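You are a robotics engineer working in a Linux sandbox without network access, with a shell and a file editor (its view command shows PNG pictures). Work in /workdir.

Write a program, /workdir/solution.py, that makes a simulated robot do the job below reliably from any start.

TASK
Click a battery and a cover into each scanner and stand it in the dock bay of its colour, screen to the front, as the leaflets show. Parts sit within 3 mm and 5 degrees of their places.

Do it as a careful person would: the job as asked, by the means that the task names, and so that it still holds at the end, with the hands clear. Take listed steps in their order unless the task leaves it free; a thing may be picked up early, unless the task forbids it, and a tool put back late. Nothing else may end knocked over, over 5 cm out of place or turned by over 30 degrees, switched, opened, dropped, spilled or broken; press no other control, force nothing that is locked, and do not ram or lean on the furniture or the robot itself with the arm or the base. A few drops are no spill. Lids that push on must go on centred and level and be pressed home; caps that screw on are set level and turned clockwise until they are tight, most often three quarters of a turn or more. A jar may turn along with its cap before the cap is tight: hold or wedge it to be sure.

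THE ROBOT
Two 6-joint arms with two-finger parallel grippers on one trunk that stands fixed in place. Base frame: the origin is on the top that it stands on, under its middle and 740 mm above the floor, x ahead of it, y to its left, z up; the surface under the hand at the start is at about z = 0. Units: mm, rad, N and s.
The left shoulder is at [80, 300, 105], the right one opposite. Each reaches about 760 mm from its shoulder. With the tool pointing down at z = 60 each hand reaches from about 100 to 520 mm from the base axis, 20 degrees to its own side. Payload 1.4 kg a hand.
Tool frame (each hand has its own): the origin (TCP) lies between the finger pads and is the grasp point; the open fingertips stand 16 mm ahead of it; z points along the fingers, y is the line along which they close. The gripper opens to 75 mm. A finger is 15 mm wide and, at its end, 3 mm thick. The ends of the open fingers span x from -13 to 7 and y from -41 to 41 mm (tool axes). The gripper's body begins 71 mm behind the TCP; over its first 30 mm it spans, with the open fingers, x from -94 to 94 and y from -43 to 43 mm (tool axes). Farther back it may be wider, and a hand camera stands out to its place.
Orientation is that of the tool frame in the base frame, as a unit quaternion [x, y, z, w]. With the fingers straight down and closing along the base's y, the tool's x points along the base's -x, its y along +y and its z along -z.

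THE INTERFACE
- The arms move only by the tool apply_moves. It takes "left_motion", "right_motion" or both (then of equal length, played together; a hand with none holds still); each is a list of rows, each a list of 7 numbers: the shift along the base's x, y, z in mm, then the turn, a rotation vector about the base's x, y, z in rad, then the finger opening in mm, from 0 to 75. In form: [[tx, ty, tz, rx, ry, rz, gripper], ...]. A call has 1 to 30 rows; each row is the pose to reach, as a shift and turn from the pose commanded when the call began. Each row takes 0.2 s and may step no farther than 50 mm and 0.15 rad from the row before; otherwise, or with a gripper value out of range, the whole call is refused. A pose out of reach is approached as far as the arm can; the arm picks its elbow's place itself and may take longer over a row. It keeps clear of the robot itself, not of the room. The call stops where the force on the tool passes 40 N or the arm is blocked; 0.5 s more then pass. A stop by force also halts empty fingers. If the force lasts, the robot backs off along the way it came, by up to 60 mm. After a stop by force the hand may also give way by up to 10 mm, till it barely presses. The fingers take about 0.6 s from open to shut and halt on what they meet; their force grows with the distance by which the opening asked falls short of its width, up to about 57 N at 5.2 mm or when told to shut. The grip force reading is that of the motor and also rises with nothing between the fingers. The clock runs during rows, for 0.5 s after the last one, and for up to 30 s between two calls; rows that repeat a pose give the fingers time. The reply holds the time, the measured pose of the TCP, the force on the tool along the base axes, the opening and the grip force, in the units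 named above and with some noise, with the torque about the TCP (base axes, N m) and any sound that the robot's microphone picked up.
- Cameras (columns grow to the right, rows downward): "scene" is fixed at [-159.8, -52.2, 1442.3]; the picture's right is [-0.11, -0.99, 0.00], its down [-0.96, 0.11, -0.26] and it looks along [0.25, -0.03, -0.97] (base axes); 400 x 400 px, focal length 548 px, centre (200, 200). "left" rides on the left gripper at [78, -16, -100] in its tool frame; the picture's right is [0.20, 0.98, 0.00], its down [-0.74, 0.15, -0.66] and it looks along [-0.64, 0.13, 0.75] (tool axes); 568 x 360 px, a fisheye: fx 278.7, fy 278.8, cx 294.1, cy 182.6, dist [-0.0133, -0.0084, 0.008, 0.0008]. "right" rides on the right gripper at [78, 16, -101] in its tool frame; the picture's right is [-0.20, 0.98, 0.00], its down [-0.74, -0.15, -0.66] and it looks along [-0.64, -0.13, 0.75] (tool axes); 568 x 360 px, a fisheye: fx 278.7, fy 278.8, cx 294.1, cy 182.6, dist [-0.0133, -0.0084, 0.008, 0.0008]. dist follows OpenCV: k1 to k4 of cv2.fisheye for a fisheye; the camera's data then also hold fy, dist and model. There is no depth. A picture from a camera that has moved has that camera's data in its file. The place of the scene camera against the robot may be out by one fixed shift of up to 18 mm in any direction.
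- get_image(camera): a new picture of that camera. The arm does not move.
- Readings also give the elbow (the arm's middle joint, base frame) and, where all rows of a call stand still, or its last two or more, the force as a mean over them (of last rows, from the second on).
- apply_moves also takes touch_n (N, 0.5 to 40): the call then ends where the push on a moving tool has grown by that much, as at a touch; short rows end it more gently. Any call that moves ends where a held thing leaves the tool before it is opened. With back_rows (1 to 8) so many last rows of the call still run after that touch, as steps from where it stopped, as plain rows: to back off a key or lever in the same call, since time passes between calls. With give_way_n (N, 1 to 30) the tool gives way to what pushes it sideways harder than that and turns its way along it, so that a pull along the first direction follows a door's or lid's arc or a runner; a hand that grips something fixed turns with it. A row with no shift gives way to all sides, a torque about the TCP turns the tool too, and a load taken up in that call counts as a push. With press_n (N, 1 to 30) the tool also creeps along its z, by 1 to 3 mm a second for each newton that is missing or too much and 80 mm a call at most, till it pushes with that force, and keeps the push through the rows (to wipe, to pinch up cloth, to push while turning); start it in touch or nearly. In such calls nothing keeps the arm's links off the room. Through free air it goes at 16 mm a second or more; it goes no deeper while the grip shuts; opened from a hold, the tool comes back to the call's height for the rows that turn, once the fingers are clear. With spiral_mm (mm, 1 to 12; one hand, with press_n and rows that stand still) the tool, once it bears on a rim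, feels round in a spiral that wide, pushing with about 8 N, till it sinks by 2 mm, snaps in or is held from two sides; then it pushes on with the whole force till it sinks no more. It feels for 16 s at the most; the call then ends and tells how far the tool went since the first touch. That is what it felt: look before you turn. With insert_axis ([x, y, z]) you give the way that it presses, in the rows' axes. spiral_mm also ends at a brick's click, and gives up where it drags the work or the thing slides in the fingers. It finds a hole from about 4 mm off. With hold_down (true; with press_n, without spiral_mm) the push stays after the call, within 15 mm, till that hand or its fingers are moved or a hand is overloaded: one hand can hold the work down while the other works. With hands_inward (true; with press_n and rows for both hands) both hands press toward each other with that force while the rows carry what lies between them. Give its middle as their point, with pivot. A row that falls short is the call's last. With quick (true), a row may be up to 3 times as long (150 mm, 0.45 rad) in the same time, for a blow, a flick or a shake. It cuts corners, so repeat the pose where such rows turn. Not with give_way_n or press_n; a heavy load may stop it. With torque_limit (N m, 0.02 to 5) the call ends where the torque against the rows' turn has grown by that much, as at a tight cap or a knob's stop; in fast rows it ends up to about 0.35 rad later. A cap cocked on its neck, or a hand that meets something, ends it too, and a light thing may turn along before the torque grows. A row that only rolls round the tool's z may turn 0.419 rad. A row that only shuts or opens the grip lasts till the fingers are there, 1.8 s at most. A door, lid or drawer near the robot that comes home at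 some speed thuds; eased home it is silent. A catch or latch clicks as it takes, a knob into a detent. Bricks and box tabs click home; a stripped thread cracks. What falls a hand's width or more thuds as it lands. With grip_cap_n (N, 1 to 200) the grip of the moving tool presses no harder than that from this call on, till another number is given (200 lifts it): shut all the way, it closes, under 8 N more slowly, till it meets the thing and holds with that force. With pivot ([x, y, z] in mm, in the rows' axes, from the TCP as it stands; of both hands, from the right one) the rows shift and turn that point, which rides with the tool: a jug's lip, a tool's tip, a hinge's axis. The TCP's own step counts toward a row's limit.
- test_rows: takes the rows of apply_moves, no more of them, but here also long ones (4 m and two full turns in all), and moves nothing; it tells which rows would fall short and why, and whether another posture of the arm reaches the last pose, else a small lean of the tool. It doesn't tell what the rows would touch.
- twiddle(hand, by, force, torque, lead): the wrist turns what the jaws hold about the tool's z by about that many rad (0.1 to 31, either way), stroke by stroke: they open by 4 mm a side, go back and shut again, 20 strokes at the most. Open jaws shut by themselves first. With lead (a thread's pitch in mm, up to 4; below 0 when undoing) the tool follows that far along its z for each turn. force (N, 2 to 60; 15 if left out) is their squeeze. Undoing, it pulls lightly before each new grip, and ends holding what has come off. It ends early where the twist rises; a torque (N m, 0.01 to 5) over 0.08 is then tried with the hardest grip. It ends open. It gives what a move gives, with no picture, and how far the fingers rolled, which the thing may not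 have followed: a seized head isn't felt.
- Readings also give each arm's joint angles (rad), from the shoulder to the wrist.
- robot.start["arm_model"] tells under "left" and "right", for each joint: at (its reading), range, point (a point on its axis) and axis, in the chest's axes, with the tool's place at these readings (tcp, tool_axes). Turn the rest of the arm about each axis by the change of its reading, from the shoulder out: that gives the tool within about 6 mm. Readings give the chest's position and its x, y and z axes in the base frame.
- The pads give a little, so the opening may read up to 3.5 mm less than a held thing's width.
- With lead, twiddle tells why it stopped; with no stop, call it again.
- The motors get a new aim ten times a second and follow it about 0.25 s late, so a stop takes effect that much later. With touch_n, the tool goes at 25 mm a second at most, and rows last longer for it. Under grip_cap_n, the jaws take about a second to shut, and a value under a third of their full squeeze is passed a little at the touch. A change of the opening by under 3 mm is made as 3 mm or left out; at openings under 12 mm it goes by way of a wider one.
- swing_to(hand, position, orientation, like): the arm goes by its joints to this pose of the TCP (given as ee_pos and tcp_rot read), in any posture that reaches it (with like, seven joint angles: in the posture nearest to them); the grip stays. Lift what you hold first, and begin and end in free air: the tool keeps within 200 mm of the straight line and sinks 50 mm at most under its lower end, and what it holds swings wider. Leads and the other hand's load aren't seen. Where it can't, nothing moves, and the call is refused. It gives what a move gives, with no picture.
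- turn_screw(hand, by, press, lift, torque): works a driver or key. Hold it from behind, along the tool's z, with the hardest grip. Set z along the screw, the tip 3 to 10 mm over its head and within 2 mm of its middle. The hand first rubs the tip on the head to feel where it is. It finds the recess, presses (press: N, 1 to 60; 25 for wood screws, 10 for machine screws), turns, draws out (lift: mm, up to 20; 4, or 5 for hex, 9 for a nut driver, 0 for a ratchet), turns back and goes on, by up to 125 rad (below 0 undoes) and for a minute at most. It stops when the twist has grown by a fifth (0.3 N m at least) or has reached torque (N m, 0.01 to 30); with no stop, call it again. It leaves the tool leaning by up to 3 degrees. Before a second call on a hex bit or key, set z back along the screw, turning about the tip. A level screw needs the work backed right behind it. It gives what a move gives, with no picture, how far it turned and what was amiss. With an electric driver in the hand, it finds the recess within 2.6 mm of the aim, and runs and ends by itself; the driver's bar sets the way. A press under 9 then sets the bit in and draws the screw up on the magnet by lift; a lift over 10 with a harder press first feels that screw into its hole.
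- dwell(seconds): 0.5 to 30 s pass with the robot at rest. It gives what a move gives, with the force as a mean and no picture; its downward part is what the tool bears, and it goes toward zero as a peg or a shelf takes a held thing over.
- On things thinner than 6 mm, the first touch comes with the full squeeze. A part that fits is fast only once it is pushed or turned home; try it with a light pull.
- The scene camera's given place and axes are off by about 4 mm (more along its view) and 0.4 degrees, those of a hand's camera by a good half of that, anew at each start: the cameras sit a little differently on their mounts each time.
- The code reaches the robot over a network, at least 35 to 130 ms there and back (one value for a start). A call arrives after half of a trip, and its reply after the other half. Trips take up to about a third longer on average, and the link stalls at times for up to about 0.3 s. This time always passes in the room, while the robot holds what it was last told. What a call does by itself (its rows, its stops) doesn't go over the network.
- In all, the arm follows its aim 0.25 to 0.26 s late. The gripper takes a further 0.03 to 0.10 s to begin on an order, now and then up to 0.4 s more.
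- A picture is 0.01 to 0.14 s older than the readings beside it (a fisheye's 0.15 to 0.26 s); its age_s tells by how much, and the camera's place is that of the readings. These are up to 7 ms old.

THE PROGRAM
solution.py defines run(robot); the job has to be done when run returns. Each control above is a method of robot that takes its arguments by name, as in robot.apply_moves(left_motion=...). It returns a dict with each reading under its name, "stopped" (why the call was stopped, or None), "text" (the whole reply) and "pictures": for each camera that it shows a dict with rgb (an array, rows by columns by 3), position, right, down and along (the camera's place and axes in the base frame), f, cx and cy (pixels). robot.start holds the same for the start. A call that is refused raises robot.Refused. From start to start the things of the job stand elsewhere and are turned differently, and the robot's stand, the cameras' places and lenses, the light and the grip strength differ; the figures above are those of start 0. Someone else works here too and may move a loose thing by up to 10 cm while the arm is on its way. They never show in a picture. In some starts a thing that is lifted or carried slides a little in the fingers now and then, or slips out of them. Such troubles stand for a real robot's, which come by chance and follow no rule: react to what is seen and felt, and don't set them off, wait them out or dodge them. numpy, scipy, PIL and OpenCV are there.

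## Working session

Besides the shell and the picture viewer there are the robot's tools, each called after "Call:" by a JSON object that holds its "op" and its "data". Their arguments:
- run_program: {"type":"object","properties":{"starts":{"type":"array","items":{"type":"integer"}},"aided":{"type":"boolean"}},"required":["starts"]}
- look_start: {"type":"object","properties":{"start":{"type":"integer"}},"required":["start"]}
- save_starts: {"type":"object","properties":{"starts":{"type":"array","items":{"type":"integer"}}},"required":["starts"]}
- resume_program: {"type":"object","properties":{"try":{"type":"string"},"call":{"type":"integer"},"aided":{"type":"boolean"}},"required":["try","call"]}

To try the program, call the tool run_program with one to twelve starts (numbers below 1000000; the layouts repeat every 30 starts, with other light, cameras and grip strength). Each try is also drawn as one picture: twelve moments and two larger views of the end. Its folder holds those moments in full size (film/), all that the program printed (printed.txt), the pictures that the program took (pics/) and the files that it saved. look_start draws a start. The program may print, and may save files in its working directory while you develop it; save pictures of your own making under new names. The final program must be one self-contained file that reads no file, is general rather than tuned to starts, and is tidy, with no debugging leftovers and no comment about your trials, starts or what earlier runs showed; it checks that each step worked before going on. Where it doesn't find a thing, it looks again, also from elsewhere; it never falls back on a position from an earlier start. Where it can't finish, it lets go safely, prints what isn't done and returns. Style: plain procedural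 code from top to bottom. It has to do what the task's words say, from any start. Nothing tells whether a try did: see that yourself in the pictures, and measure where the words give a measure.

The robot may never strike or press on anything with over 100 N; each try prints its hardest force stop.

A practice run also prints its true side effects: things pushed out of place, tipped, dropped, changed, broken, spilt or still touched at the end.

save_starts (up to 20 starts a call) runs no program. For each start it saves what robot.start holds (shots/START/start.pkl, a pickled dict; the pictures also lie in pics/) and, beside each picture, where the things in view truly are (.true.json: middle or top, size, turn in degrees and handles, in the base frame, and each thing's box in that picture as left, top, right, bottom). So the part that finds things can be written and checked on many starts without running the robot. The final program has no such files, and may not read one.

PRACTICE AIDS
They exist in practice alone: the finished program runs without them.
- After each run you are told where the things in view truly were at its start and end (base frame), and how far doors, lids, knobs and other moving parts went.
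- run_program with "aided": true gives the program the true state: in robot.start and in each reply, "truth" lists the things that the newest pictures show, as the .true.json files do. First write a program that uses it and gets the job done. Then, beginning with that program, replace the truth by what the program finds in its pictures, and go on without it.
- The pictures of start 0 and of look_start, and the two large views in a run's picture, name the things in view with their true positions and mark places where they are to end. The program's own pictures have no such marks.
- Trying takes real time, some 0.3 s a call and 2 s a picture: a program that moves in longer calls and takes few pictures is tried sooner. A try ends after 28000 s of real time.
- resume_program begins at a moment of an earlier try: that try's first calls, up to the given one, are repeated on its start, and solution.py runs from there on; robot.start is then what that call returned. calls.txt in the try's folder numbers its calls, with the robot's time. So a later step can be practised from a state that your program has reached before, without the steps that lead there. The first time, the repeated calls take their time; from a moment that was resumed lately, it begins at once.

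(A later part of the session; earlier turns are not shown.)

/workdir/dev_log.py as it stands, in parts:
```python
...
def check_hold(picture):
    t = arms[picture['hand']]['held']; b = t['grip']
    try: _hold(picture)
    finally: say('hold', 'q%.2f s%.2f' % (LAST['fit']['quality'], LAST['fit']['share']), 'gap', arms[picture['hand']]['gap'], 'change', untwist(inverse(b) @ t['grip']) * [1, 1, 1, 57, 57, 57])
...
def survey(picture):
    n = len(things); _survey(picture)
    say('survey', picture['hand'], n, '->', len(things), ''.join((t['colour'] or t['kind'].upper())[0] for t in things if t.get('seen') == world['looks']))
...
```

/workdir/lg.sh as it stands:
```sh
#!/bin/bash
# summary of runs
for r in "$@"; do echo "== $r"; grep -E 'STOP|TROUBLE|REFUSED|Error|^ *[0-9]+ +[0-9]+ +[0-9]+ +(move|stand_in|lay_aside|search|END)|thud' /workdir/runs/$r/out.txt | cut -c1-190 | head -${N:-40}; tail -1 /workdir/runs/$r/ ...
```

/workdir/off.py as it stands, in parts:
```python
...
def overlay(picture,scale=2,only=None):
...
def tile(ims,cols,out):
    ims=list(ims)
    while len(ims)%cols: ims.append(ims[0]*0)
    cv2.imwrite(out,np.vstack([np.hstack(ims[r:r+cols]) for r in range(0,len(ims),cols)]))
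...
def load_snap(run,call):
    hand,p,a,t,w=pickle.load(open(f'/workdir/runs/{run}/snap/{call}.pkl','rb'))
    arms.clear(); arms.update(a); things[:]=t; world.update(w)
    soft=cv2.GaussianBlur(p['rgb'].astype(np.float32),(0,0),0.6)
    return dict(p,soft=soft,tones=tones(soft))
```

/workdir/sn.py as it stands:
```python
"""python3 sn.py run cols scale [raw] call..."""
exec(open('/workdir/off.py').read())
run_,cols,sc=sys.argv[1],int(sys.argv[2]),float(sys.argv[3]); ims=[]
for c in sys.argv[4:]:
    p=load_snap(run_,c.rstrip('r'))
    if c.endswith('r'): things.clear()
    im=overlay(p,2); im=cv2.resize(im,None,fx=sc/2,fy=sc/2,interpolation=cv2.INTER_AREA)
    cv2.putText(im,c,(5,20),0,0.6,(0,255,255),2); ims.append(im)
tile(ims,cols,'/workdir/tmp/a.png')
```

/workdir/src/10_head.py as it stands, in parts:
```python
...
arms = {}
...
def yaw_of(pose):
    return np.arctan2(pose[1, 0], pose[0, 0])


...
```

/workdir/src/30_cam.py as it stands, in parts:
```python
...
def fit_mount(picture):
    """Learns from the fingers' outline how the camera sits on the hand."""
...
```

```bash
cd /workdir; N=70 ./lg.sh 015_start32 015_start38 015_start40 | cut -c1-170
```

```text
== 015_start32
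   0    0    0  search fn None
 151  173  228  stand_in_dock left redscanner[232.  -3.]
 185  207  278   move yellowscanner[ 326. -275.] arr arr
 199  223  294      STOP stopped in row 13 (right hand): the held thing left the tool; the commanded pose is now the measured one
 199  223  294      TROUBLE the move was stopped: stopped in row 13 (right hand): the held thing left the tool; the commanded pose is now the measured one
 202  227  296  search fn [259. -62.   0.]
 212  240  310   move battery[445. 246.] arr arr
 365  397  488  stand_in_dock right yellowscanner[234.   3.]
 402  439  544    STOP stopped in row 5 (left hand): the held thing left the tool; the commanded pose is now the measured one
 402  439  544    TROUBLE the move was stopped: stopped in row 5 (left hand): the held thing left the tool; the commanded pose is now the measured one
 404  441  545   move battery[455. 185.] arr arr
 419  457  560     STOP stopped in row 5 (left hand): the held thing left the tool; the commanded pose is now the measured one
 419  457  560     TROUBLE the move was stopped: stopped in row 5 (left hand): the held thing left the tool; the commanded pose is now the measured one
 421  459  561   search fn None
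 444  485  585    STOP stopped in row 5 (left hand): the held thing left the tool; the commanded pose is now the measured one
 444  485  585    TROUBLE the move was stopped: stopped in row 5 (left hand): the held thing left the tool; the commanded pose is now the measured one
 446  487  587   search fn None
 564  609  743  stand_in_dock right greenscanner[225.   3.]
 604  648  808   move bluescanner[ 320. -187.] arr arr
 625  670  831   search fn None
 662  719  874   move battery[455. 190.] arr arr
 728  785  938   move cover[ 163. -329.] arr arr
 738  795  945      TROUBLE the cover is not where it was
 743  801  947   move cover[ 163. -329.] arr arr
 765  819  959      TROUBLE the fingers missed the cover
 768  825  963   move cover[ 162. -329.] arr arr
 769  825  963      REFUSED row 1, 2, 3, 4, 5, 6, 7, 8, 9, 10 (row 1: joint 4 at its end (1 is at the shoulder); short by 75.0 mm and 0.07 rad; no clear posture reaches t
 770  825  963      REFUSED row 1, 2, 3, 4, 5, 6, 7, 8 (row 1: joint 4 at its end (1 is at the shoulder); short by 75.0 mm and 0.07 rad; no clear posture reaches the last
 771  825  963      REFUSED row 1, 2, 3, 4, 5, 6, 7, 8, 9, 10 (row 1: joint 4 at its end (1 is at the shoulder); short by 75.0 mm and 0.07 rad; no clear posture reaches t
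 772  825  963      REFUSED row 1, 2, 3, 4, 5, 6, 7, 8 (row 1: joint 4 at its end (1 is at the shoulder); short by 75.0 mm and 0.07 rad; no clear posture reaches the last
 773  825  964      REFUSED row 1, 2, 3, 4, 5, 6, 7, 8, 9, 10, 11 (row 1: joint 4 at its end (1 is at the shoulder); short by 75.0 mm and 0.07 rad; no clear posture reach
 774  825  964      REFUSED row 1, 2, 3, 4, 5, 6, 7, 8 (row 1: joint 4 at its end (1 is at the shoulder); short by 75.0 mm and 0.07 rad; no clear posture reaches the last
 775  825  964      REFUSED row 1, 2, 3, 4, 5, 6, 7, 8, 9, 10, 11 (row 1: joint 4 at its end (1 is at the shoulder); short by 75.0 mm and 0.07 rad; no clear posture reach
 776  825  964      REFUSED row 1, 2, 3, 4, 5, 6, 7, 8, 9 (row 1: joint 4 at its end (1 is at the shoulder); short by 75.0 mm and 0.07 rad; no clear posture reaches the l
 777  825  964      REFUSED row 1, 2, 3, 4, 5, 6, 7, 8, 9, 10, 11, 12, 13, 14, 15, 16, 17, 18, 19, 20, 21, 22, 23, 24 (row 1: joint 4 at its end (1 is at the shoulder); s
 778  825  965      REFUSED row 1, 2, 3, 4, 5, 6, 7, 8, 9, 10, 11, 12, 13, 14, 15, 16, 17, 18, 19, 20, 21, 22, 23, 24 (row 1: joint 4 at its end (1 is at the shoulder); s
 779  825  965      REFUSED row 1, 2, 3, 4, 5, 6, 7, 8, 9, 10, 11, 12, 13, 14, 15, 16, 17, 18, 19, 20, 21, 22, 23, 24 (row 1: joint 4 at its end (1 is at the shoulder); s
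 780  825  965      REFUSED row 1, 2, 3, 4, 5, 6, 7, 8, 9, 10, 11 (row 1: joint 4 at its end (1 is at the shoulder); short by 75.0 mm and 0.07 rad; no clear posture reach
 781  825  965      REFUSED row 1, 2, 3, 4, 5, 6, 7, 8, 9, 10, 11, 12, 13, 14, 15, 16, 17, 18, 19, 20, 21, 22, 23, 24 (row 1: joint 4 at its end (1 is at the shoulder); s
 782  825  965      REFUSED row 1, 2, 3, 4, 5, 6, 7, 8, 9, 10, 11, 12, 13, 14, 15, 16, 17, 18, 19, 20, 21, 22, 23, 24 (row 1: joint 4 at its end (1 is at the shoulder); s
 783  825  965      REFUSED row 1, 2, 3, 4, 5, 6, 7, 8, 9, 10, 11, 12, 13, 14, 15, 16, 17, 18, 19, 20, 21, 22, 23, 24 (row 1: joint 4 at its end (1 is at the shoulder); s
 783  825  965      TROUBLE no clear way for the right hand
 786  828  967   move cover[ 162. -329.] arr arr
 787  828  968      REFUSED row 1, 2 (row 1: joint 4 at its end (1 is at the shoulder); short by 4.0 mm and 0.017 rad; another posture of the arm reaches the last pose)
 788  828  968      REFUSED row 1, 2 (row 1: joint 4 at its end (1 is at the shoulder); short by 4.0 mm and 0.017 rad; another posture of the arm reaches the last pose)
 789  828  968      REFUSED row 1, 2 (row 1: joint 4 at its end (1 is at the shoulder); short by 4.0 mm and 0.017 rad; another posture of the arm reaches the last pose)
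 790  828  968      REFUSED row 1, 2 (row 1: joint 4 at its end (1 is at the shoulder); short by 4.0 mm and 0.017 rad; another posture of the arm reaches the last pose)
 791  828  968      REFUSED row 1 (row 1: joint 4 at its end (1 is at the shoulder); short by 4.0 mm and 0.017 rad; another posture of the arm reaches the last pose)
 792  828  968      REFUSED row 1 (row 1: joint 4 at its end (1 is at the shoulder); short by 4.0 mm and 0.017 rad; another posture of the arm reaches the last pose)
 793  828  969      REFUSED row 1, 2, 3, 4, 5, 6, 7 (row 1: joint 4 at its end (1 is at the shoulder); short by 4.0 mm and 0.017 rad; another posture of the arm reaches t
 794  828  969      REFUSED row 1, 2, 3, 4, 5 (row 1: joint 4 at its end (1 is at the shoulder); short by 4.0 mm and 0.017 rad; another posture of the arm reaches the las
 795  828  969      REFUSED row 1, 22 (row 1: joint 4 at its end (1 is at the shoulder); short by 4.0 mm and 0.017 rad; another posture of the arm reaches the last pose)
 796  828  969      REFUSED row 1, 22 (row 1: joint 4 at its end (1 is at the shoulder); short by 4.0 mm and 0.017 rad; another posture of the arm reaches the last pose)
 797  828  969      REFUSED row 1, 22 (row 1: joint 4 at its end (1 is at the shoulder); short by 4.0 mm and 0.017 rad; another posture of the arm reaches the last pose)
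 798  828  969      REFUSED row 1, 2, 3, 4, 5, 6, 7 (row 1: joint 4 at its end (1 is at the shoulder); short by 4.0 mm and 0.017 rad; another posture of the arm reaches t
 799  828  969      REFUSED row 1, 22 (row 1: joint 4 at its end (1 is at the shoulder); short by 4.0 mm and 0.017 rad; another posture of the arm reaches the last pose)
 800  828  969      REFUSED row 1, 22 (row 1: joint 4 at its end (1 is at the shoulder); short by 4.0 mm and 0.017 rad; another posture of the arm reaches the last pose)
 801  828  970      REFUSED row 1, 22 (row 1: joint 4 at its end (1 is at the shoulder); short by 4.0 mm and 0.017 rad; another posture of the arm reaches the last pose)
 801  828  970      TROUBLE no clear way for the right hand
 803  832  971   move cover[ 162. -329.] arr arr
 804  832  972      REFUSED row 1, 2 (row 1: joint 4 at its end (1 is at the shoulder); short by 4.0 mm and 0.017 rad; another posture of the arm reaches the last pose)
 805  832  972      REFUSED row 1, 2 (row 1: joint 4 at its end (1 is at the shoulder); short by 4.0 mm and 0.017 rad; another posture of the arm reaches the last pose)
 806  832  972      REFUSED row 1, 2 (row 1: joint 4 at its end (1 is at the shoulder); short by 4.0 mm and 0.017 rad; another posture of the arm reaches the last pose)
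 807  832  972      REFUSED row 1, 2 (row 1: joint 4 at its end (1 is at the shoulder); short by 4.0 mm and 0.017 rad; another posture of the arm reaches the last pose)
 808  832  972      REFUSED row 1 (row 1: joint 4 at its end (1 is at the shoulder); short by 4.0 mm and 0.017 rad; another posture of the arm reaches the last pose)
 809  832  972      REFUSED row 1 (row 1: joint 4 at its end (1 is at the shoulder); short by 4.0 mm and 0.017 rad; another posture of the arm reaches the last pose)
 810  832  972      REFUSED row 1, 2, 3, 4, 5, 6, 7 (row 1: joint 4 at its end (1 is at the shoulder); short by 4.0 mm and 0.017 rad; another posture of the arm reaches t
 811  832  973      REFUSED row 1, 2, 3, 4, 5 (row 1: joint 4 at its end (1 is at the shoulder); short by 4.0 mm and 0.017 rad; another posture of the arm reaches the las
 812  832  973      REFUSED row 1, 22 (row 1: joint 4 at its end (1 is at the shoulder); short by 4.0 mm and 0.017 rad; another posture of the arm reaches the last pose)
 813  832  973      REFUSED row 1, 22 (row 1: joint 4 at its end (1 is at the shoulder); short by 4.0 mm and 0.017 rad; another posture of the arm reaches the last pose)
Not done: the scanners blue
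== 015_start38
   0    0    0  search fn None
  32   45   58   move yellowscanner[282. -21.] arr arr
  63   83  109     TROUBLE the scanner is not where it was
  65   86  112   move redscanner[317. 185.] arr arr
 198  230  294  stand_in_dock left redscanner[227.  -4.]
 232  262  341  search fn [ 201. -125.    0.]
 247  283  361   move yellowscanner[ 203. -124.] arr arr
 253  297  372      TROUBLE the scanner is not where it was
 256  302  373  search fn [ 203. -124.    0.]
 344  430  482  search fn [ 203. -124.    0.]
 347  434  487   move yellowscanner[ 204. -123.] arr arr
 347  434  487    TROUBLE there is no way to move the scanner
 349  438  489   move yellowscanner[ 204. -123.] arr arr
 349  438  490    TROUBLE there is no way to move the scanner
 351  441  492   move yellowscanner[ 204. -123.] arr arr
 351  441  492    TROUBLE there is no way to move the scanner
 353  444  494   move yellowscanner[ 204. -123.] arr arr
 353  444  494    TROUBLE there is no way to move the scanner
 355  446  496   move yellowscanner[ 204. -123.] arr arr
 355  446  496    TROUBLE there is no way to move the scanner
 357  449  498   move yellowscanner[ 204. -123.] arr arr
 357  449  499    TROUBLE there is no way to move the scanner
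 359  452  501   move yellowscanner[ 204. -123.] arr arr
 359  452  501    TROUBLE there is no way to move the scanner
 361  455  503   move yellowscanner[ 204. -123.] arr arr
 361  455  503    TROUBLE there is no way to move the scanner
 363  458  505   move yellowscanner[ 204. -123.] arr arr
 363  458  506    TROUBLE there is no way to move the scanner
 365  460  508   move yellowscanner[ 204. -123.] arr arr
 365  460  508    TROUBLE there is no way to move the scanner
 367  463  510   move greenscanner[270. 299.] arr arr
 446  550  617     TROUBLE no clear way for the right hand
 448  552  619     TROUBLE no clear way for the right hand
 450  555  621     TROUBLE no clear way for the right hand
 452  558  623     TROUBLE no clear way for the right hand
 454  560  625     TROUBLE no clear way for the right hand
 456  563  628     TROUBLE no clear way for the right hand
 458  566  630     TROUBLE no clear way for the right hand
 460  569  632     TROUBLE no clear way for the right hand
 462  571  634     TROUBLE no clear way for the right hand
 464  574  637     TROUBLE no clear way for the right hand
 466  577  639     TROUBLE no clear way for the right hand
 468  579  641     TROUBLE no clear way for the right hand
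 475  587  650     TROUBLE the battery is not where it was
 484  596  659     TROUBLE the battery is not where it was
 543  661  738     TROUBLE no clear way for the right hand
 545  663  740     TROUBLE no clear way for the right hand
 547  666  742     TROUBLE no clear way for the right hand
 549  668  744     TROUBLE no clear way for the right hand
 551  671  747     TROUBLE no clear way for the right hand
 553  674  749     TROUBLE no clear way for the right hand
 555  676  752     TROUBLE no clear way for the right hand
 557  679  754     TROUBLE no clear way for the right hand
 559  682  756     TROUBLE no clear way for the right hand
 561  684  759     TROUBLE no clear way for the right hand
 563  687  760  END
Not done: the scanners yellow, green, blue
== 015_start40
   0    0    0  search fn None
  38   58   68   move greenscanner[297. -43.] arr arr
  59   84   99   move redscanner[ 303. -129.] arr arr
 211  248  301  stand_in_dock right redscanner[231.   9.]
 248  286  353   move yellowscanner[ 266. -289.] arr arr
 390  433  533  stand_in_dock right yellowscanner[230.   7.]
 426  471  598   move greenscanner[169.  92.] arr arr
 581  643  800  stand_in_dock right greenscanner[232.   7.]
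 602  665  832   move bluescanner[ 294. -209.] arr arr
 743  818  995  stand_in_dock right bluescanner[232.   6.]
 789  862 1060   TROUBLE the dock is not where it was
 795  872 1065  END
All four scanners stand in their bays.
```

View /workdir/runs/015_start35/film.png

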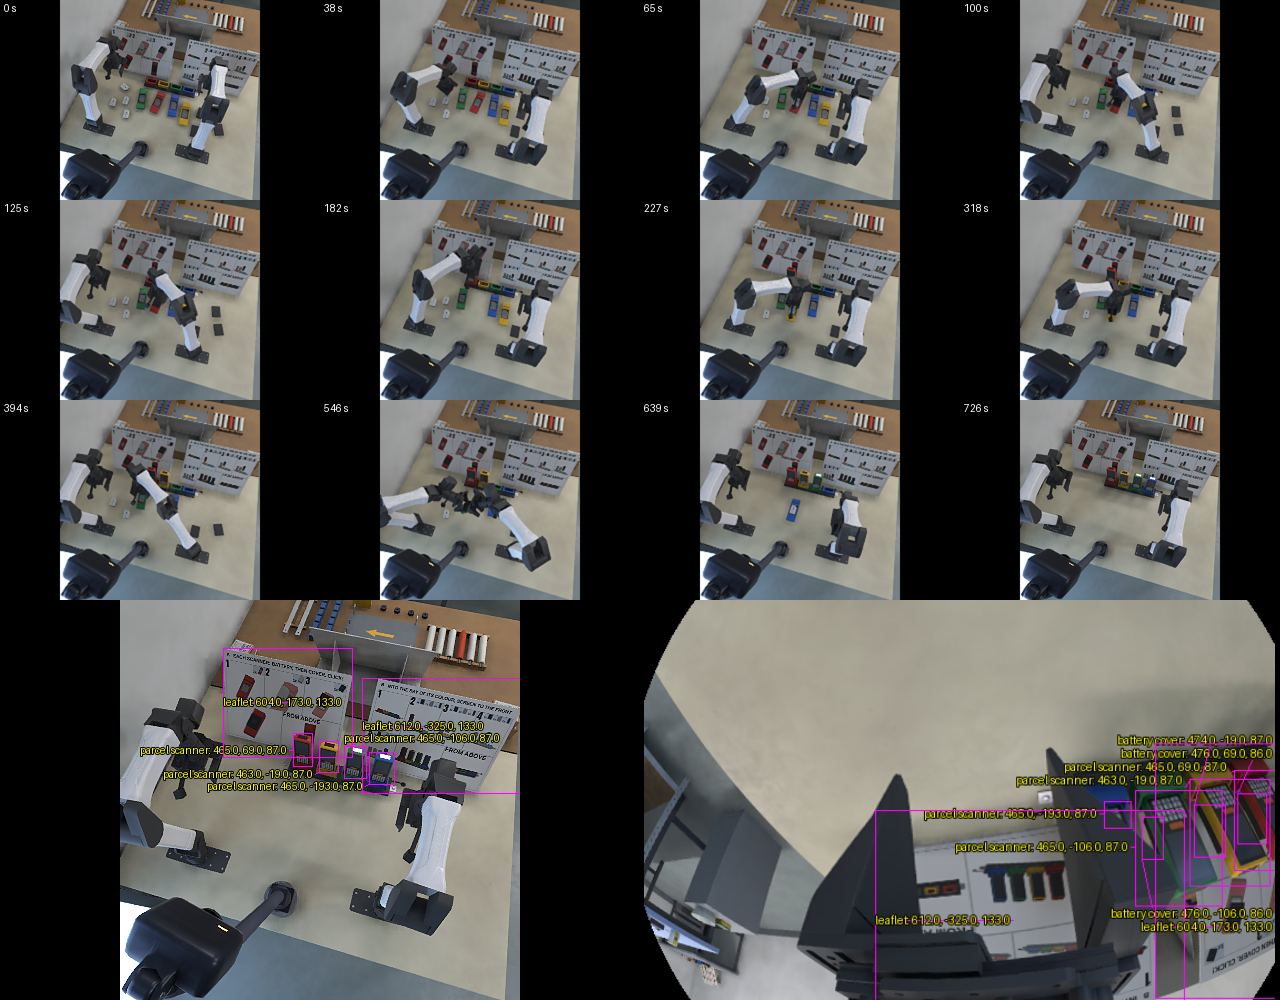

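```bash
cd /workdir; awk '$1<=66' runs/015_start38/out.txt | cut -c1-260 | grep -v nudge
```

```text
   0    0    0  search fn None
   0    0    1   travel left [330. 130. 150.] [..]
   3    3    7   survey left 0 -> 3 rDB
   3    3    7   travel left [230.  65. 150.] [..]
   6    7   14   survey left 3 -> 5 rDCC
   6    7   14   travel left [255. 315. 165.]
   8   11   16   travel right [ 280. -195.  150.] [..]
  11   15   21   survey right 5 -> 7 DCCCC
  11   15   21   travel left [280. 390. 150.] [..]
  14   19   27   survey left 7 -> 9 DBBB
  14   19   28   travel left [280. 455. 150.] [..]
  17   25   33   survey left 9 -> 9 BBB
  17   25   33   travel right [230. -65. 150.] [..]
  20   28   37   survey right 9 -> 10 rDCCCyb
  20   28   37   travel right [ 280. -325.  150.] [..]
  23   32   43   survey right 10 -> 10 CCC
  23   32   43   travel left [280. 325. 150.] [..]
  26   36   48   survey left 10 -> 12 BBgB
  26   36   48   travel left [180. 520. 150.] [..]
  29   40   53   survey left 12 -> 12 B
  29   40   53   travel left [280. 260. 150.] [..]
  32   45   57   survey left 12 -> 13 rDBBgBC
  32   45   57  bring_to_middle redscanner[317. 185.]
  32   45   58   move yellowscanner[282. -21.] arr arr
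  32   45   58    pick_up left yellowscanner[282. -21.] way0.4
  32   45   58     travel right [ 255. -315.  165.]
  34   51   62     travel left [269. -21.  61.] [..]
  38   55   67     survey left 13 -> 13 rCyb
  38   55   67     servo left yellowscanner[282. -21.] fn 3
  39   55   68      look yellowscanner[283. -21.] q1.00 s1.00 change [ 0.19  0.04  0.23 -0.01 -0.04 -0.06] 
  40   58   69     servo left yellowscanner[283. -21.] fn 1.5
  41   58   70      look yellowscanner[282. -22.] q1.00 s1.00 change [ 0.39 -1.47 -0.6  -0.24  0.02 -0.08] 
  44   60   72      look yellowscanner[282. -21.] q1.00 s0.93 change [ 0.33  0.13  2.44  0.13 -0.21  0.15] 
  44   60   72     close_on left yellowscanner[282. -21.] 56
  47   64   77     hold q1.00 s0.78 gap 55.7 change [ 0.07 -0.41  0.41 -0.16 -0.02  0.54]
  47   64   77    put_down left [ 200. -120.    0.]
  47   64   77     travel left [ 187. -119.   53.] [..]
  50   67   81     hold q0.99 s0.78 gap 55.7 change [ 0.01  0.03 -0.07  0.07 -0.    0.05]
  50   67   82     survey left 13 -> 13 rCb
  59   79  102     let_go left 70
  63   83  109     survey left 13 -> 13 rCCb
  63   83  109     look yellowscanner[ 201. -125.] q0.12 s0.77 change [ 2.39 -3.16  5.3  -0.17 -0.81 -0.14] 
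  63   83  109     TROUBLE the scanner is not where it was
  63   83  109     truth [('scanner', [316.0, 185.0, 14.0], -78.0, 0), ('scanner', [203.0, -117.0, 21.0], -91.0, 17), ('scanner', [270.0, 300.0, 14.0], -76.0, 0), ('scanner', [245.0, 67.0, 14.0], -90.0, 0), ('battery', [267.0, 392.0, 9.0], -133.0, 0), ('y cove
  63   83  109  recover
  65   86  111  bring_to_middle redscanner[317. 185.]
  65   86  112   move redscanner[317. 185.] arr arr
  65   86  112    pick_up left redscanner[317. 185.] way0.4
  65   86  112     travel left [327. 187.  61.] [..]
```

```bash
cd /workdir && awk '($1>=185 && $1<=212) || ($1>=392 && $1<=450)' runs/015_start32/out.txt | cut -c1-330 | grep -v nudge
```

```text
 185  207  278   look dock[ 455. -112.] q0.82 s0.29 change [-0.32  0.21 -0.96 -0.09  0.03  0.08] 
 185  207  278  bring_to_middle yellowscanner[ 326. -275.]
 185  207  278   move yellowscanner[ 326. -275.] arr arr
 185  207  278    pick_up right yellowscanner[ 326. -275.] way0.4
 185  207  278     travel right [ 312. -273.   61.] [..]
 189  211  282     survey right 10 -> 10 DbyC
 189  211  282     servo right yellowscanner[ 325. -275.] fn 3
 190  211  283      look yellowscanner[ 325. -275.] q1.00 s1.00 change [ 0.04  0.06  0.03 -0.    0.   -0.07] 
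 191  214  284     servo right yellowscanner[ 325. -275.] fn 1.5
 192  214  285      look yellowscanner[ 325. -274.] q0.99 s0.93 change [-0.21 -0.85 -0.2  -0.16  0.    0.04] 
 192  214  285     close_on right yellowscanner[ 325. -274.] 56
 195  217  288     hold q1.00 s0.79 gap 55.5 change [-0.1  -0.13  0.01 -0.1  -0.05  0.09]
 195  217  288    put_down right [260. -60.   0.]
 195  217  288     travel left [255. 315. 165.]
 197  220  291     travel right [247. -60.  57.] [..]
 199  223  294      STOP stopped in row 13 (right hand): the held thing left the tool; the commanded pose is now the measured one
 199  223  294      TROUBLE the move was stopped: stopped in row 13 (right hand): the held thing left the tool; the commanded pose is now the measured one
 199  223  294      truth [('scanner', [465.0, 19.0, 87.0], 90.0, 94), ('scanner', [260.0, -49.0, 14.0], -79.0, 0), ('scanner', [274.0, 42.0, 14.0], -82.0, 0), ('scanner', [318.0, -186.0, 14.0], -90.0, 0), ('battery', [228.0, 131.0, 9.0], -49.0, 0), ('y cover', [161.0, -327.0, 7.0], -95.0, 0), ('battery', [470.0, 19.0, 87.0], 90
 199  223  294  recover
 202  227  296  search fn [259. -62.   0.]
 203  229  298   travel right [230. -65. 150.] [..]
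 206  230  301   survey right 10 -> 10 DBgbCC
 206  230  301   travel right [230. -65. 150.] [..]
 209  235  305   survey right 10 -> 10 Dgb
 209  235  305   travel right [280. -65. 150.] [..]
 212  240  309   survey right 10 -> 10 Bgy
 212  240  309  fetch battery yellowscanner[261. -51.]
 212  240  310   move battery[445. 246.] arr arr
 212  240  310    pick_up left battery[445. 246.] way2.0
 212  240  310     travel left [439. 248.  69.] [..]
 393  429  534    travel left [227. 128.  67.] [..]
 397  433  538    survey left 9 -> 9 gB
 397  433  538    servo left battery[228. 130.] fn 3
 398  433  539     look battery[228. 130.] q0.78 s1.00 change [ 0.04  0.11  0.07 -0.    0.01 -0.05] 
 399  436  540    servo left battery[228. 130.] fn 1.5
 400  436  541     look battery[228. 130.] q0.82 s1.00 change [ 0.15 -0.06  0.42 -0.03 -0.11 -0.01] 
 400  436  541    close_on left battery[228. 130.] 36
 402  439  544    STOP stopped in row 5 (left hand): the held thing left the tool; the commanded pose is now the measured one
 402  439  544    TROUBLE the move was stopped: stopped in row 5 (left hand): the held thing left the tool; the commanded pose is now the measured one
 402  439  544    truth [('scanner', [465.0, 19.0, 87.0], 90.0, 94), ('scanner', [465.0, -69.0, 87.0], 90.0, 94), ('scanner', [274.0, 42.0, 14.0], -82.0, 0), ('scanner', [318.0, -186.0, 14.0], -90.0, 0), ('battery', [237.0, 126.0, 9.0], -56.0, 0), ('y cover', [161.0, -327.0, 7.0], -95.0, 0), ('battery', [470.0, 19.0, 87.0], 90.0
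 402  439  544  recover
 404  441  545  fetch battery greenscanner[275.  42.]
 404  441  545   move battery[455. 185.] arr arr
 404  441  546    pick_up left battery[455. 185.] way2.0
 404  441  546     travel left [449. 185.  69.] [..]
 408  446  550     survey left 8 -> 8 B
 408  446  550     servo left battery[455. 185.] fn 3
 409  446  551      look battery[455. 185.] q0.82 s1.00 change [ 0.05 -0.06  0.13 -0.01 -0.   -0.01] 
 410  448  552     servo left battery[455. 185.] fn 1.5
 411  448  553      look battery[455. 185.] q0.80 s1.00 change [ 0.97 -0.96 -1.26 -0.35  0.01 -0.14] 
 416  452  556      look battery[456. 185.] q0.77 s1.00 change [ 0.51  1.01  0.8   0.14 -0.16 -0.14] 
 417  454  557     close_on left battery[456. 185.] 36
 419  457  560     STOP stopped in row 5 (left hand): the held thing left the tool; the commanded pose is now the measured one
 419  457  560     TROUBLE the move was stopped: stopped in row 5 (left hand): the held thing left the tool; the commanded pose is now the measured one
 419  457  560     truth [('scanner', [465.0, 19.0, 87.0], 90.0, 94), ('scanner', [465.0, -69.0, 87.0], 90.0, 94), ('scanner', [274.0, 42.0, 14.0], -82.0, 0), ('scanner', [318.0, -186.0, 14.0], -90.0, 0), ('battery', [237.0, 126.0, 9.0], -56.0, 0), ('y cover', [161.0, -327.0, 7.0], -95.0, 0), ('battery', [470.0, 19.0, 87.0], 90.
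 419  457  560  recover
 421  459  561  fetch battery greenscanner[275.  42.]
 421  459  561   search fn None
 422  460  562    travel right [ 230. -325.  150.] [..]
 425  462  564    survey right 7 -> 7 DbCC
 425  462  564    travel right [ 380. -260.  150.] [..]
 428  465  567    survey right 7 -> 7 Db
 429  467  569    travel left [230. 130. 150.] [..]
 432  470  572    survey left 7 -> 8 DgbB
 432  470  572   pick_up left battery[237. 125.] way0.0
 432  470  572    travel left [236. 125.  68.] [..]
 436  476  578    survey left 8 -> 9 DgBC
 436  476  578    servo left battery[237. 125.] fn 3
 437  476  579     look battery[237. 125.] q0.81 s1.00 change [ 0.08 -0.13  0.23  0.   -0.01 -0.02] 
 438  479  580    servo left battery[237. 125.] fn 1.5
 439  479  580     look battery[237. 125.] q0.83 s1.00 change [-0.   -0.53  0.55 -0.06 -0.03 -0.02] 
 442  481  582     look battery[237. 125.] q0.83 s1.00 change [-0.42 -0.43  0.15 -0.04  0.01 -0.09] 
 442  481  582    close_on left battery[237. 125.] 36
 444  485  585    STOP stopped in row 5 (left hand): the held thing left the tool; the commanded pose is now the measured one
 444  485  585    TROUBLE the move was stopped: stopped in row 5 (left hand): the held thing left the tool; the commanded pose is now the measured one
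 444  485  585    truth [('scanner', [465.0, 19.0, 87.0], 90.0, 94), ('scanner', [465.0, -69.0, 87.0], 90.0, 94), ('scanner', [274.0, 42.0, 14.0], -82.0, 0), ('scanner', [318.0, -186.0, 14.0], -90.0, 0), ('battery', [238.0, 125.0, 9.0], -49.0, 0), ('y cover', [161.0, -327.0, 7.0], -95.0, 0), ('battery', [470.0, 19.0, 87.0], 90.0
 444  485  585  recover
 446  487  587  fetch battery greenscanner[275.  42.]
 446  487  587   search fn None
 446  487  587    travel right [ 380. -260.  150.] [..]
 449  488  589    survey right 8 -> 8 Db
 449  488  589    travel right [ 230. -260.  150.] [..]
```

```bash
cd /workdir && cat off.py; python3 - <<'E'
exec(open('/workdir/off.py').read())
for c in (6,11,14,20,23,26,32,38,50,63):
    p=load_snap('015_start38',c)
    print(c,[( (t['colour'] or t['kind'])[:3], t['pose'][:2,3].round().tolist()) for t in things])
E
python3 sn.py 015_start38 2 1.2 11 20 23 32 50 63
```

```text
"""offline helpers"""
import glob,pickle,json,sys,time
exec(''.join(open(f).read() for f in sorted(glob.glob('/workdir/src/*.py'))))
np.set_printoptions(precision=2,suppress=True,linewidth=170)
def truth(s):
    T=[]
    for c in ('scene','left','right'):
        for t in json.load(open(f'/workdir/shots/{s%30}/pics/000_{c}.true.json'))['things']:
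            k={'parcel scanner':'scanner','scanner battery':'battery','battery cover':'cover'}.get(t['name'])
            if k and not any(np.allclose(t['centre'],u[1]) for u in T): T.append((k,np.array(t['centre']),t['yaw']))
    return T
def overlay(picture,scale=2,only=None):
    im=cv2.resize((255*(picture['rgb']/255.)**.7).astype(np.uint8),None,fx=scale,fy=scale,interpolation=cv2.INTER_CUBIC)
    for t in things:
        o=outline(picture,shape_of(t),inverse(eye_pose(picture['hand']))@t['pose'],surroundings(picture,t))
        if len(o['points'])==0: continue
        f,q=match(picture,o,2)
        for uv,f,q in zip(o['pixels'],f,q):
            cv2.circle(im,tuple(((uv+.5)*scale*4-2).astype(int)),4,(0,255,0) if abs(f)<0.7 and q>.5 else (255,255,0) if abs(f)<1.3 and q>.5 else (255,0,255),-1,cv2.LINE_AA,2)
    return np.ascontiguousarray(im[::-1,::-1,::-1])
def tile(ims,cols,out):
    ims=list(ims)
    while len(ims)%cols: ims.append(ims[0]*0)
    cv2.imwrite(out,np.vstack([np.hstack(ims[r:r+cols]) for r in range(0,len(ims),cols)]))
def load_layout(s):
    st=pickle.load(open(f'/workdir/shots/{s}/start.pkl','rb')); things.clear()
    world.update(spread=np.zeros((30+3*SLOTS,)*2),looks=0)
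    for h in HANDS: set_up_arm(h,st)
    T=truth(s); sc=sorted([t for t in T if t[0]=='scanner'],key=lambda t:-t[1][1])
    for t,c in zip(sc,('green','red','blue','yellow')): things.append(new_thing('scanner',c,flat(*t[1][:2],np.radians(t[2]))))
    for t in T:
        if t[0]!='scanner': things.append(new_thing(t[0],None,flat(*t[1][:2],np.radians(t[2]))))
    L={tuple(t['centre']) for c in ('scene','left','right') for t in json.load(open(f'/workdir/shots/{s}/pics/000_{c}.true.json'))['things'] if t['name']=='leaflet'}
    m=np.mean(list(L),0); things.append(new_thing('dock',None,flat(411 if m[0]<580 else 465,m[1],-np.pi/2)))
    return st

def load_snap(run,call):
    hand,p,a,t,w=pickle.load(open(f'/workdir/runs/{run}/snap/{call}.pkl','rb'))
    arms.clear(); arms.update(a); things[:]=t; world.update(w)
    soft=cv2.GaussianBlur(p['rgb'].astype(np.float32),(0,0),0.6)
    return dict(p,soft=soft,tones=tones(soft))
6 [('red', [316.0, 185.0]), ('doc', [454.0, 135.0]), ('bat', [272.0, 394.0])]
11 [('red', [318.0, 184.0]), ('doc', [456.0, 139.0]), ('bat', [266.0, 392.0]), ('cov', [448.0, -143.0]), ('cov', [341.0, -103.0])]
14 [('red', [316.0, 186.0]), ('doc', [455.0, 139.0]), ('bat', [267.0, 394.0]), ('cov', [442.0, -143.0]), ('cov', [336.0, -102.0]), ('cov', [109.0, 24.0]), ('cov', [291.0, 9.0])]
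20 [('red', [316.0, 186.0]), ('doc', [455.0, 140.0]), ('bat', [268.0, 394.0]), ('cov', [442.0, -143.0]), ('cov', [336.0, -101.0]), ('cov', [109.0, 24.0]), ('cov', [291.0, 10.0]), ('bat', [201.0, 483.0]), ('bat', [309.0, 484.0])]
23 [('red', [317.0, 186.0]), ('doc', [455.0, 139.0]), ('bat', [267.0, 394.0]), ('cov', [443.0, -143.0]), ('cov', [337.0, -101.0]), ('cov', [109.0, 24.0]), ('bat', [201.0, 483.0]), ('bat', [309.0, 484.0]), ('yel', [282.0, -20.0]), ('blu', [246.0, 67.0])]
26 [('red', [317.0, 185.0]), ('doc', [455.0, 138.0]), ('bat', [268.0, 393.0]), ('cov', [443.0, -144.0]), ('cov', [337.0, -102.0]), ('cov', [109.0, 23.0]), ('bat', [201.0, 482.0]), ('bat', [309.0, 483.0]), ('yel', [282.0, -21.0]), ('blu', [246.0, 66.0])]
32 [('red', [317.0, 186.0]), ('doc', [455.0, 139.0]), ('bat', [268.0, 393.0]), ('cov', [443.0, -143.0]), ('cov', [337.0, -102.0]), ('cov', [109.0, 24.0]), ('bat', [201.0, 482.0]), ('bat', [309.0, 482.0]), ('yel', [282.0, -21.0]), ('blu', [246.0, 66.0]), ('gre', [271.0, 301.0]), ('bat', [433.0, 375.0])]
38 [('red', [317.0, 185.0]), ('doc', [455.0, 139.0]), ('bat', [268.0, 393.0]), ('cov', [443.0, -144.0]), ('cov', [337.0, -102.0]), ('cov', [109.0, 24.0]), ('bat', [202.0, 482.0]), ('bat', [310.0, 482.0]), ('yel', [282.0, -21.0]), ('blu', [246.0, 66.0]), ('gre', [271.0, 300.0]), ('bat', [434.0, 374.0]), ('cov', [69.0, 355.0])]
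50 [('red', [317.0, 185.0]), ('doc', [455.0, 138.0]), ('bat', [268.0, 392.0]), ('cov', [443.0, -144.0]), ('cov', [337.0, -102.0]), ('cov', [109.0, 24.0]), ('bat', [202.0, 481.0]), ('bat', [310.0, 482.0]), ('yel', [198.0, -121.0]), ('blu', [246.0, 67.0]), ('gre', [271.0, 300.0]), ('bat', [434.0, 374.0]), ('cov', [69.0, 355.0])]
63 [('red', [317.0, 185.0]), ('doc', [455.0, 138.0]), ('bat', [268.0, 392.0]), ('cov', [443.0, -144.0]), ('cov', [337.0, -102.0]), ('cov', [109.0, 24.0]), ('bat', [202.0, 481.0]), ('bat', [310.0, 482.0]), ('yel', [201.0, -125.0]), ('blu', [246.0, 67.0]), ('gre', [271.0, 300.0]), ('bat', [434.0, 374.0]), ('cov', [69.0, 354.0])]
```

View /workdir/tmp/a.png

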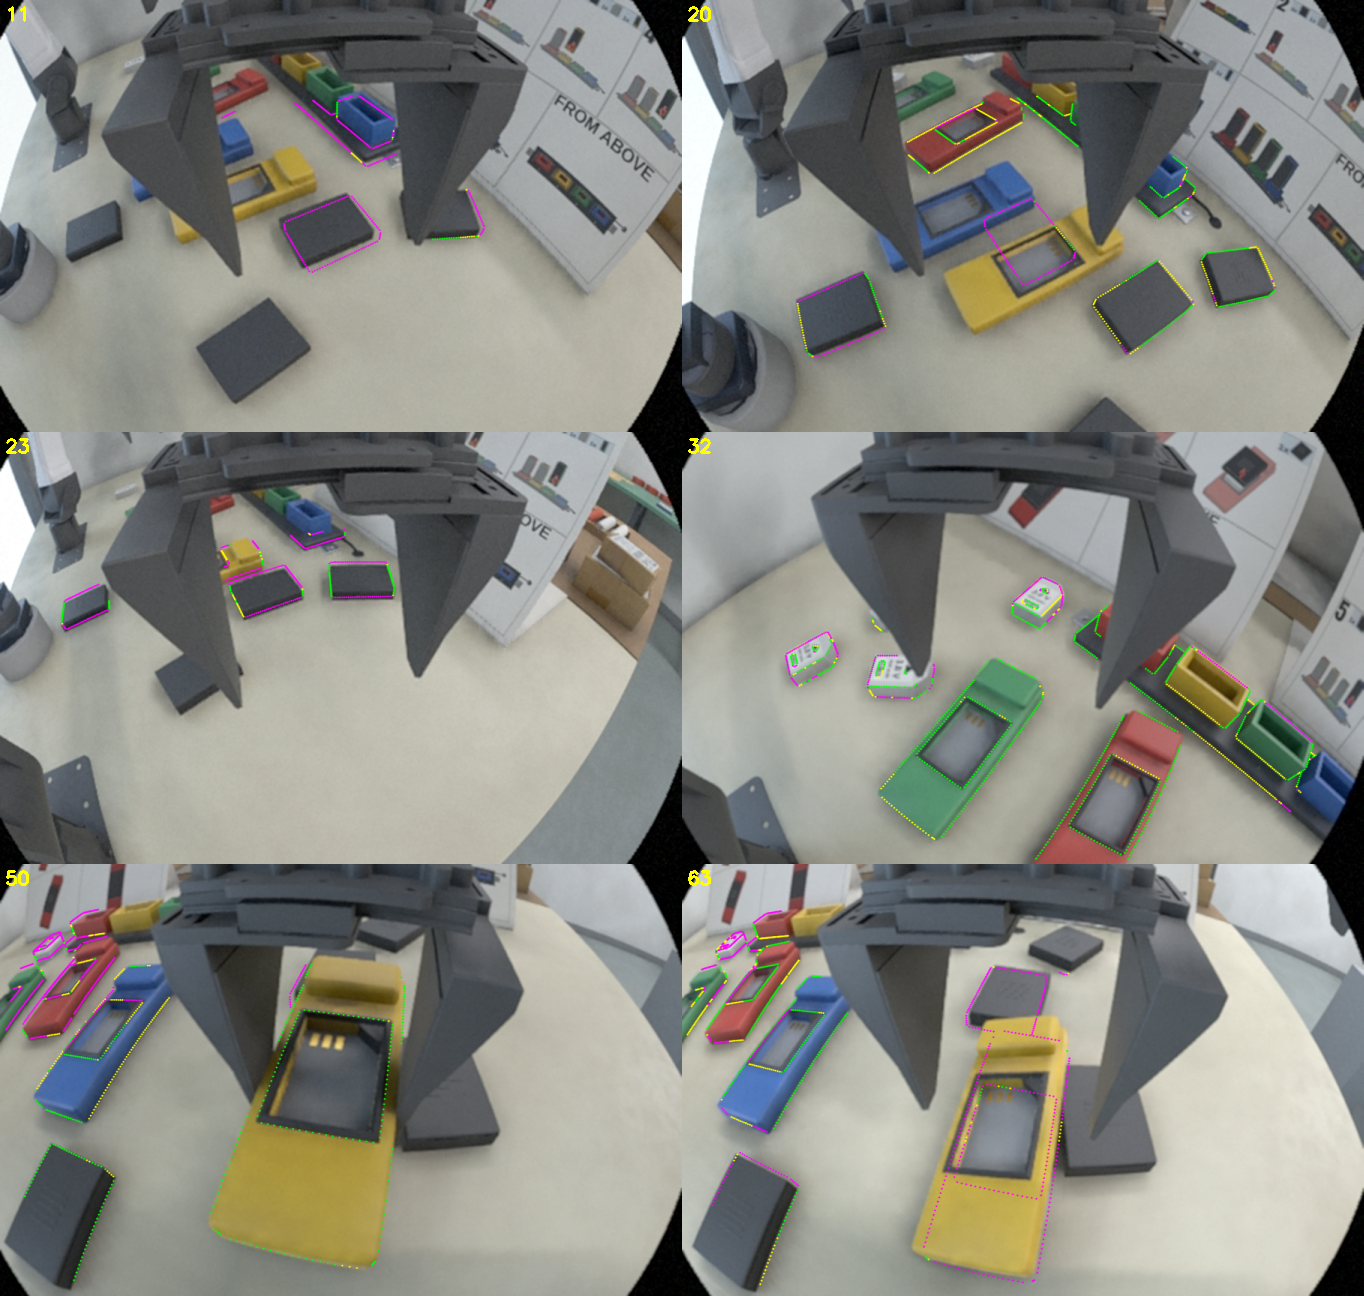

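```bash
cd /workdir && cat > tmp/d1.py <<'E'
exec(open('/workdir/off.py').read())
run_,c=sys.argv[1],int(sys.argv[2])
p=load_snap(run_,c)
_tf=try_fit
def try_fit(picture,thing,guess=None):
    f=_tf(picture,thing,guess); print('  fit',thing['kind'],thing['colour'],thing['pose'][:2,3].round(),np.degrees(yaw_of(thing['pose'])).round(),'q%.2f s%.2f sur %.1f'%(f['quality'],f['share'],f['surprise']),f['miss']*[1,1,1,57,57,57]); return f
_c=candidates
def candidates(view,kind,colour):
    r=_c(view,kind,colour); print(kind,colour,np.round(r,1).tolist()); return r
_ti=take_in
def take_in(t,f): print('  TAKE',t['kind'],t['pose'][:2,3].round()); _ti(t,f)
if arms[p['hand']]['held']: check_hold(p)
elif arms[p['hand']]['gap']>40: fit_mount(p)
survey(p)
print(np.degrees(arms[p['hand']]['bias'][:6]))
tile([overlay(p,2)],1,'/workdir/tmp/a.png')
E
python3 tmp/d1.py 015_start38 11
```

```text
scanner red []
scanner yellow []
scanner green []
scanner blue []
dock None [[325.0, -74.5, -1.8], [433.0, 123.5, -1.5]]
  fit dock None [325. -75.] -105.0 q0.13 s0.93 sur 0.8 [-6.11 10.01 -1.93  1.27 -0.84 10.8 ]
  fit dock None [433. 123.] -85.0 q0.92 s0.31 sur 1.1 [-11.    29.09   8.8    1.48   0.43  -6.67]
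  fit dock None [456. 139.] -89.0 q0.90 s0.31 sur 0.9 [-0.3   4.2   8.88  0.19  1.44 -1.86]
  fit dock None [461. 137.] -92.0 q0.89 s0.31 sur 0.2 [-2.13  0.62  7.6   0.74  0.81  0.22]
  TAKE dock [461. 137.]
  fit cover None [ 341. -103.] 87.0 q1.00 s1.00 sur 1.7 [ 1.05  4.47 -1.7   0.27 -0.32 -1.87]
  TAKE cover [ 341. -103.]
cover None [[229.0, -174.8, 1.7], [337.0, -102.8, 1.6], [112.0, 23.2, 1.7], [424.0, 68.2, 3.0], [304.0, 2.2, 3.0], [436.0, -21.8, 0.7], [-5.0, 47.2, 0.5]]
  fit cover None [ 229. -175.] 100.0 q1.00 s1.00 sur 0.1 [ 0.1  -2.19 -0.51 -0.2   0.09  0.16]
  fit cover None [ 444. -143.] 61.0 q1.00 s0.53 sur 0.2 [-0.5  -0.21  0.44 -0.18 -0.   -0.28]
  TAKE cover [ 444. -143.]
  fit cover None [111.  23.] 100.0 q1.00 s1.00 sur 0.3 [  1.34   1.12  -0.92  -0.13   0.08 -12.01]
  fit cover None [110.  24.] 88.0 q1.00 s1.00 sur 0.1 [ 0.01  0.   -0.93 -0.14  0.06 -0.02]
  TAKE cover [110.  24.]
  fit cover None [303.   2.] 170.0 q0.63 s0.58 sur 0.2 [12.42 -4.77 -0.01  0.   -0.    7.8 ]
  fit cover None [291.   9.] 178.0 q0.64 s0.58 sur 0.0 [ 0.01 -0.01 -0.01  0.01 -0.    0.01]
  TAKE cover [291.   9.]
  fit cover None [-6. 46.] 30.0 q0.30 s0.81 sur 0.2 [-2.19 12.35  0.02 -0.    0.   10.74]
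battery None [[319.0, -100.6, 0.0], [214.0, -178.6, 0.0], [130.0, 19.4, 0.0], [451.0, -160.6, 1.6], [436.0, -34.6, 0.9], [253.0, -169.6, 0.0], [88.0, 22.4, 0.0]]
  fit battery None [ 214. -179.] -0.0 q0.18 s1.00 sur 0.1 [-1.31  1.39 -0.    0.01 -0.   10.22]
  fit battery None [ 214. -179.] 180.0 q0.19 s1.00 sur 0.1 [ 0.54  2.95  0.01  0.   -0.   10.23]
  fit battery None [ 253. -170.] -0.0 q0.17 s1.00 sur 0.1 [-5.32 -1.34 -0.02  0.01 -0.   10.11]
  fit battery None [ 253. -170.] 180.0 q0.28 s1.00 sur 0.2 [ 5.56  0.15  0.04  0.   -0.   10.48]
[ 0.14  0.1   0.15  1.01  0.4  -1.23]
```

```bash
cd /workdir && awk '($1>=726 && $1<=769)' runs/015_start32/out.txt | cut -c1-230; echo; awk '($1>=436 && $1<=448)' runs/015_start38/out.txt | cut -c1-400;  awk '($1>=470 && $1<=486)' runs/015_start38/out.txt | cut -c1-200
```

```text
 728  785  938  fetch cover bluescanner[260.  -0.]
 728  785  938   move cover[ 163. -329.] arr arr
 728  785  938    pick_up right cover[ 163. -329.] way3.1
 728  785  938     travel right [ 169. -329.   61.] [..]
 732  791  941     survey right 6 -> 6 C
 732  791  941     servo right cover[ 163. -329.] fn 3
 733  791  942      look cover[ 163. -329.] q1.00 s1.00 change [-0.    0.01  0.15  0.01 -0.01  0.08] 
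 734  793  942      nudge 3.2 -> 1.0 in 1
 735  793  943      look cover[ 163. -329.] q1.00 s1.00 change [-0.3   0.72  0.02  0.05 -0.1   0.  ] 
 737  795  944     servo right cover[ 163. -329.] fn 1.5
 738  795  945      survey right 6 -> 7 C
 738  795  945      look cover[ 163. -329.] q0.05 s0.48 change [-0.05 -0.06 -0.04 -0.01 -0.04  0.06] 
 738  795  945      TROUBLE the cover is not where it was
 738  795  945      truth [('scanner', [465.0, 19.0, 87.0], 90.0, 94), ('scanner', [465.0, -69.0, 87.0], 90.0, 94), ('scanner', [463.0, -155.0, 87.0], 90.0, 93), ('scanner', [260.0, -1.0, 14.0], -91.0, 0), ('battery', [468.0, -155
 738  795  945  recover
 743  801  947  fetch cover bluescanner[260.  -0.]
 743  801  947   move cover[ 163. -329.] arr arr
 743  801  947    pick_up right cover[ 163. -329.] way4.6
 743  801  947     travel right [ 169. -329.   61.] [..]
 747  804  950     survey right 7 -> 7 C
 747  804  950     servo right cover[ 163. -329.] fn 3
 748  804  950      look cover[ 163. -329.] q1.00 s1.00 change [ 0.    0.    0.18  0.02 -0.   -0.01] 
 749  806  951     servo right cover[ 163. -329.] fn 1.5
 750  806  952      look cover[ 162. -329.] q1.00 s1.00 change [-0.04  1.3  -0.82  0.07 -0.03  0.01] 
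 756  811  954      nudge 4.1 -> 4.2 in 6
 757  811  955      look cover[ 162. -329.] q1.00 s1.00 change [ 0.1   0.61  0.56  0.15 -0.01  0.02] 
 763  815  957      nudge 3.8 -> 3.9 in 6
 763  815  957     close_on right cover[ 162. -329.] 52
 765  819  959      TROUBLE the fingers missed the cover
 765  819  959      truth [('scanner', [465.0, 19.0, 87.0], 90.0, 94), ('scanner', [465.0, -69.0, 87.0], 90.0, 94), ('scanner', [463.0, -155.0, 87.0], 90.0, 93), ('scanner', [260.0, -1.0, 14.0], -91.0, 0), ('battery', [468.0, -155
 765  819  959  recover
 768  825  963  fetch cover bluescanner[260.  -0.]
 768  825  963   move cover[ 162. -329.] arr arr
 768  825  963    pick_up right cover[ 162. -329.] way3.1
 768  825  963     travel right [ 168. -330.   61.] [..]
 769  825  963      REFUSED row 1, 2, 3, 4, 5, 6, 7, 8, 9, 10 (row 1: joint 4 at its end (1 is at the shoulder); short by 75.0 mm and 0.07 rad; no clear posture reaches the last 

 436  536  601   hold q0.80 s0.61 gap 35.1 change [-0.02  0.04 -0.04  0.02  0.01 -0.03]
 436  536  601   look greenscanner[260. -21.] q0.70 s0.53 change [-0.68 -0.92 -1.62 -0.06  0.21 -0.04] REL [-0.2  0.9 -1.  -0.2  0.1 -0.2] F [-0.1  0.1 28.9]
 438  538  604   hold q0.81 s0.62 gap 35.1 change [ 0.01 -0.01 -0.   -0.02 -0.    0.  ]
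 438  538  604   look greenscanner[260. -21.] q0.93 s0.53 change [-0.76 -0.47 -1.54 -0.14  0.22 -0.04] REL [-0.1  0.8 -0.3 -0.2 -0.  -0.2] F [ 0.5 -0.4 33.3]
 439  540  606   SOUND heard: snap
 440  540  607   hold q0.81 s0.61 gap 35.1 change [ 0.   -0.01 -0.   -0.   -0.    0.  ]
 440  540  607   look greenscanner[260. -21.] q0.94 s0.53 change [-1.09 -0.92 -1.85 -0.21  0.29 -0.02] REL [-0.1  0.7 -0.2 -0.1 -0.2 -0.1] F [-0.3  0.3 37.1]
 440  540  607   let_go left 46
 444  546  614  fetch cover greenscanner[260. -21.]
 444  546  614   pick_up right cover[108.  23.] way0.2
 444  546  614    travel left [255. 315. 165.]
 446  550  617    travel right [107.  24.  60.] [..]
 446  550  617     TROUBLE no clear way for the right hand
 446  550  617     truth [('scanner', [464.0, 269.0, 87.0], 90.0, 93), ('scanner', [203.0, -117.0, 21.0], -91.0, 17), ('scanner', [260.0, -18.0, 14.0], -90.0, 0), ('scanner', [245.0, 67.0, 14.0], -90.0, 0), ('battery', [469.0, 269.0, 87.0], 90.0, 93), ('y cover', [108.0, 24.0, 7.0], -92.0, 0), ('battery', [260.0, -19.0, 20.0], -91.0, 1), ('y cover', [229.0, -175.0, 7.0], -80.0, 0), ('battery', [43
 446  550  617  recover
 448  552  618  fetch cover greenscanner[260. -21.]
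 448  552  619   pick_up right cover[108.  23.] way0.2
 448  552  619    travel right [107.  24.  60.] [..]
 448  552  619     TROUBLE no clear way for the right hand
 448  552  619     truth [('scanner', [464.0, 269.0, 87.0], 90.0, 93), ('scanner', [203.0, -117.0, 21.0], -91.0, 17), ('scanner', [260.0, -18.0, 14.0], -90.0, 0), ('scanner', [245.0, 67.0, 14.0], -90.0, 0), ('battery', [469.0, 269.0, 87.0], 90.0, 93), ('y cover', [108.0, 24.0, 7.0], -92.0, 0), ('battery', [260.0, -19.0, 20.0], -91.0, 1), ('y cover', [229.0, -175.0, 7.0], -80.0, 0), ('battery', [43
 448  552  619  recover
 470  582  643  fetch battery bluescanner[245.  66.]
 470  582  643   pick_up left battery[309. 481.] way1.2
 470  582  643    travel left [310. 481.  69.] [..]
 474  587  648    survey left 10 -> 10 BB
 474  587  648    servo left battery[309. 481.] fn 3
 475  587  650     survey left 10 -> 10 B
 475  587  650     look battery[309. 481.] q0.09 s0.74 change [ 0.02 -0.04  0.02 -0.01 -0.01 -0.  ] 
 475  587  650     TROUBLE the battery is not where it was
 475  587  650     truth [('scanner', [464.0, 269.0, 87.0], 90.0, 93), ('scanner', [203.0, -117.0, 21.0], -91.0, 17), ('scanner', [260.0, -18.0, 14.0], -90.0, 0), ('scanner', [245.0, 67.0, 14.0], -90.
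 475  587  650  recover
 477  591  652  fetch battery bluescanner[245.  66.]
 477  591  652   pick_up left battery[309. 481.] way1.2
 477  591  652    travel left [310. 481.  69.] [..]
 481  594  656    survey left 10 -> 10 BB
 481  594  656    servo left battery[309. 481.] fn 3
 482  594  657     look battery[309. 481.] q0.61 s1.00 change [ 0.01 -0.05  0.13  0.   -0.01 -0.03] 
 483  596  657     nudge 3.6 -> 0.8 in 1
 484  596  659     survey left 10 -> 10 B
 484  596  659     look battery[309. 481.] q0.00 s0.00 change [ 0.28 -0.32  0.44 -0.12 -0.08  0.01] 
 484  596  659     TROUBLE the battery is not where it was
 484  596  659     truth [('scanner', [464.0, 269.0, 87.0], 90.0, 93), ('scanner', [203.0, -117.0, 21.0], -91.0, 17), ('scanner', [260.0, -18.0, 14.0], -90.0, 0), ('scanner', [245.0, 67.0, 14.0], -90.
 484  596  659  recover
```

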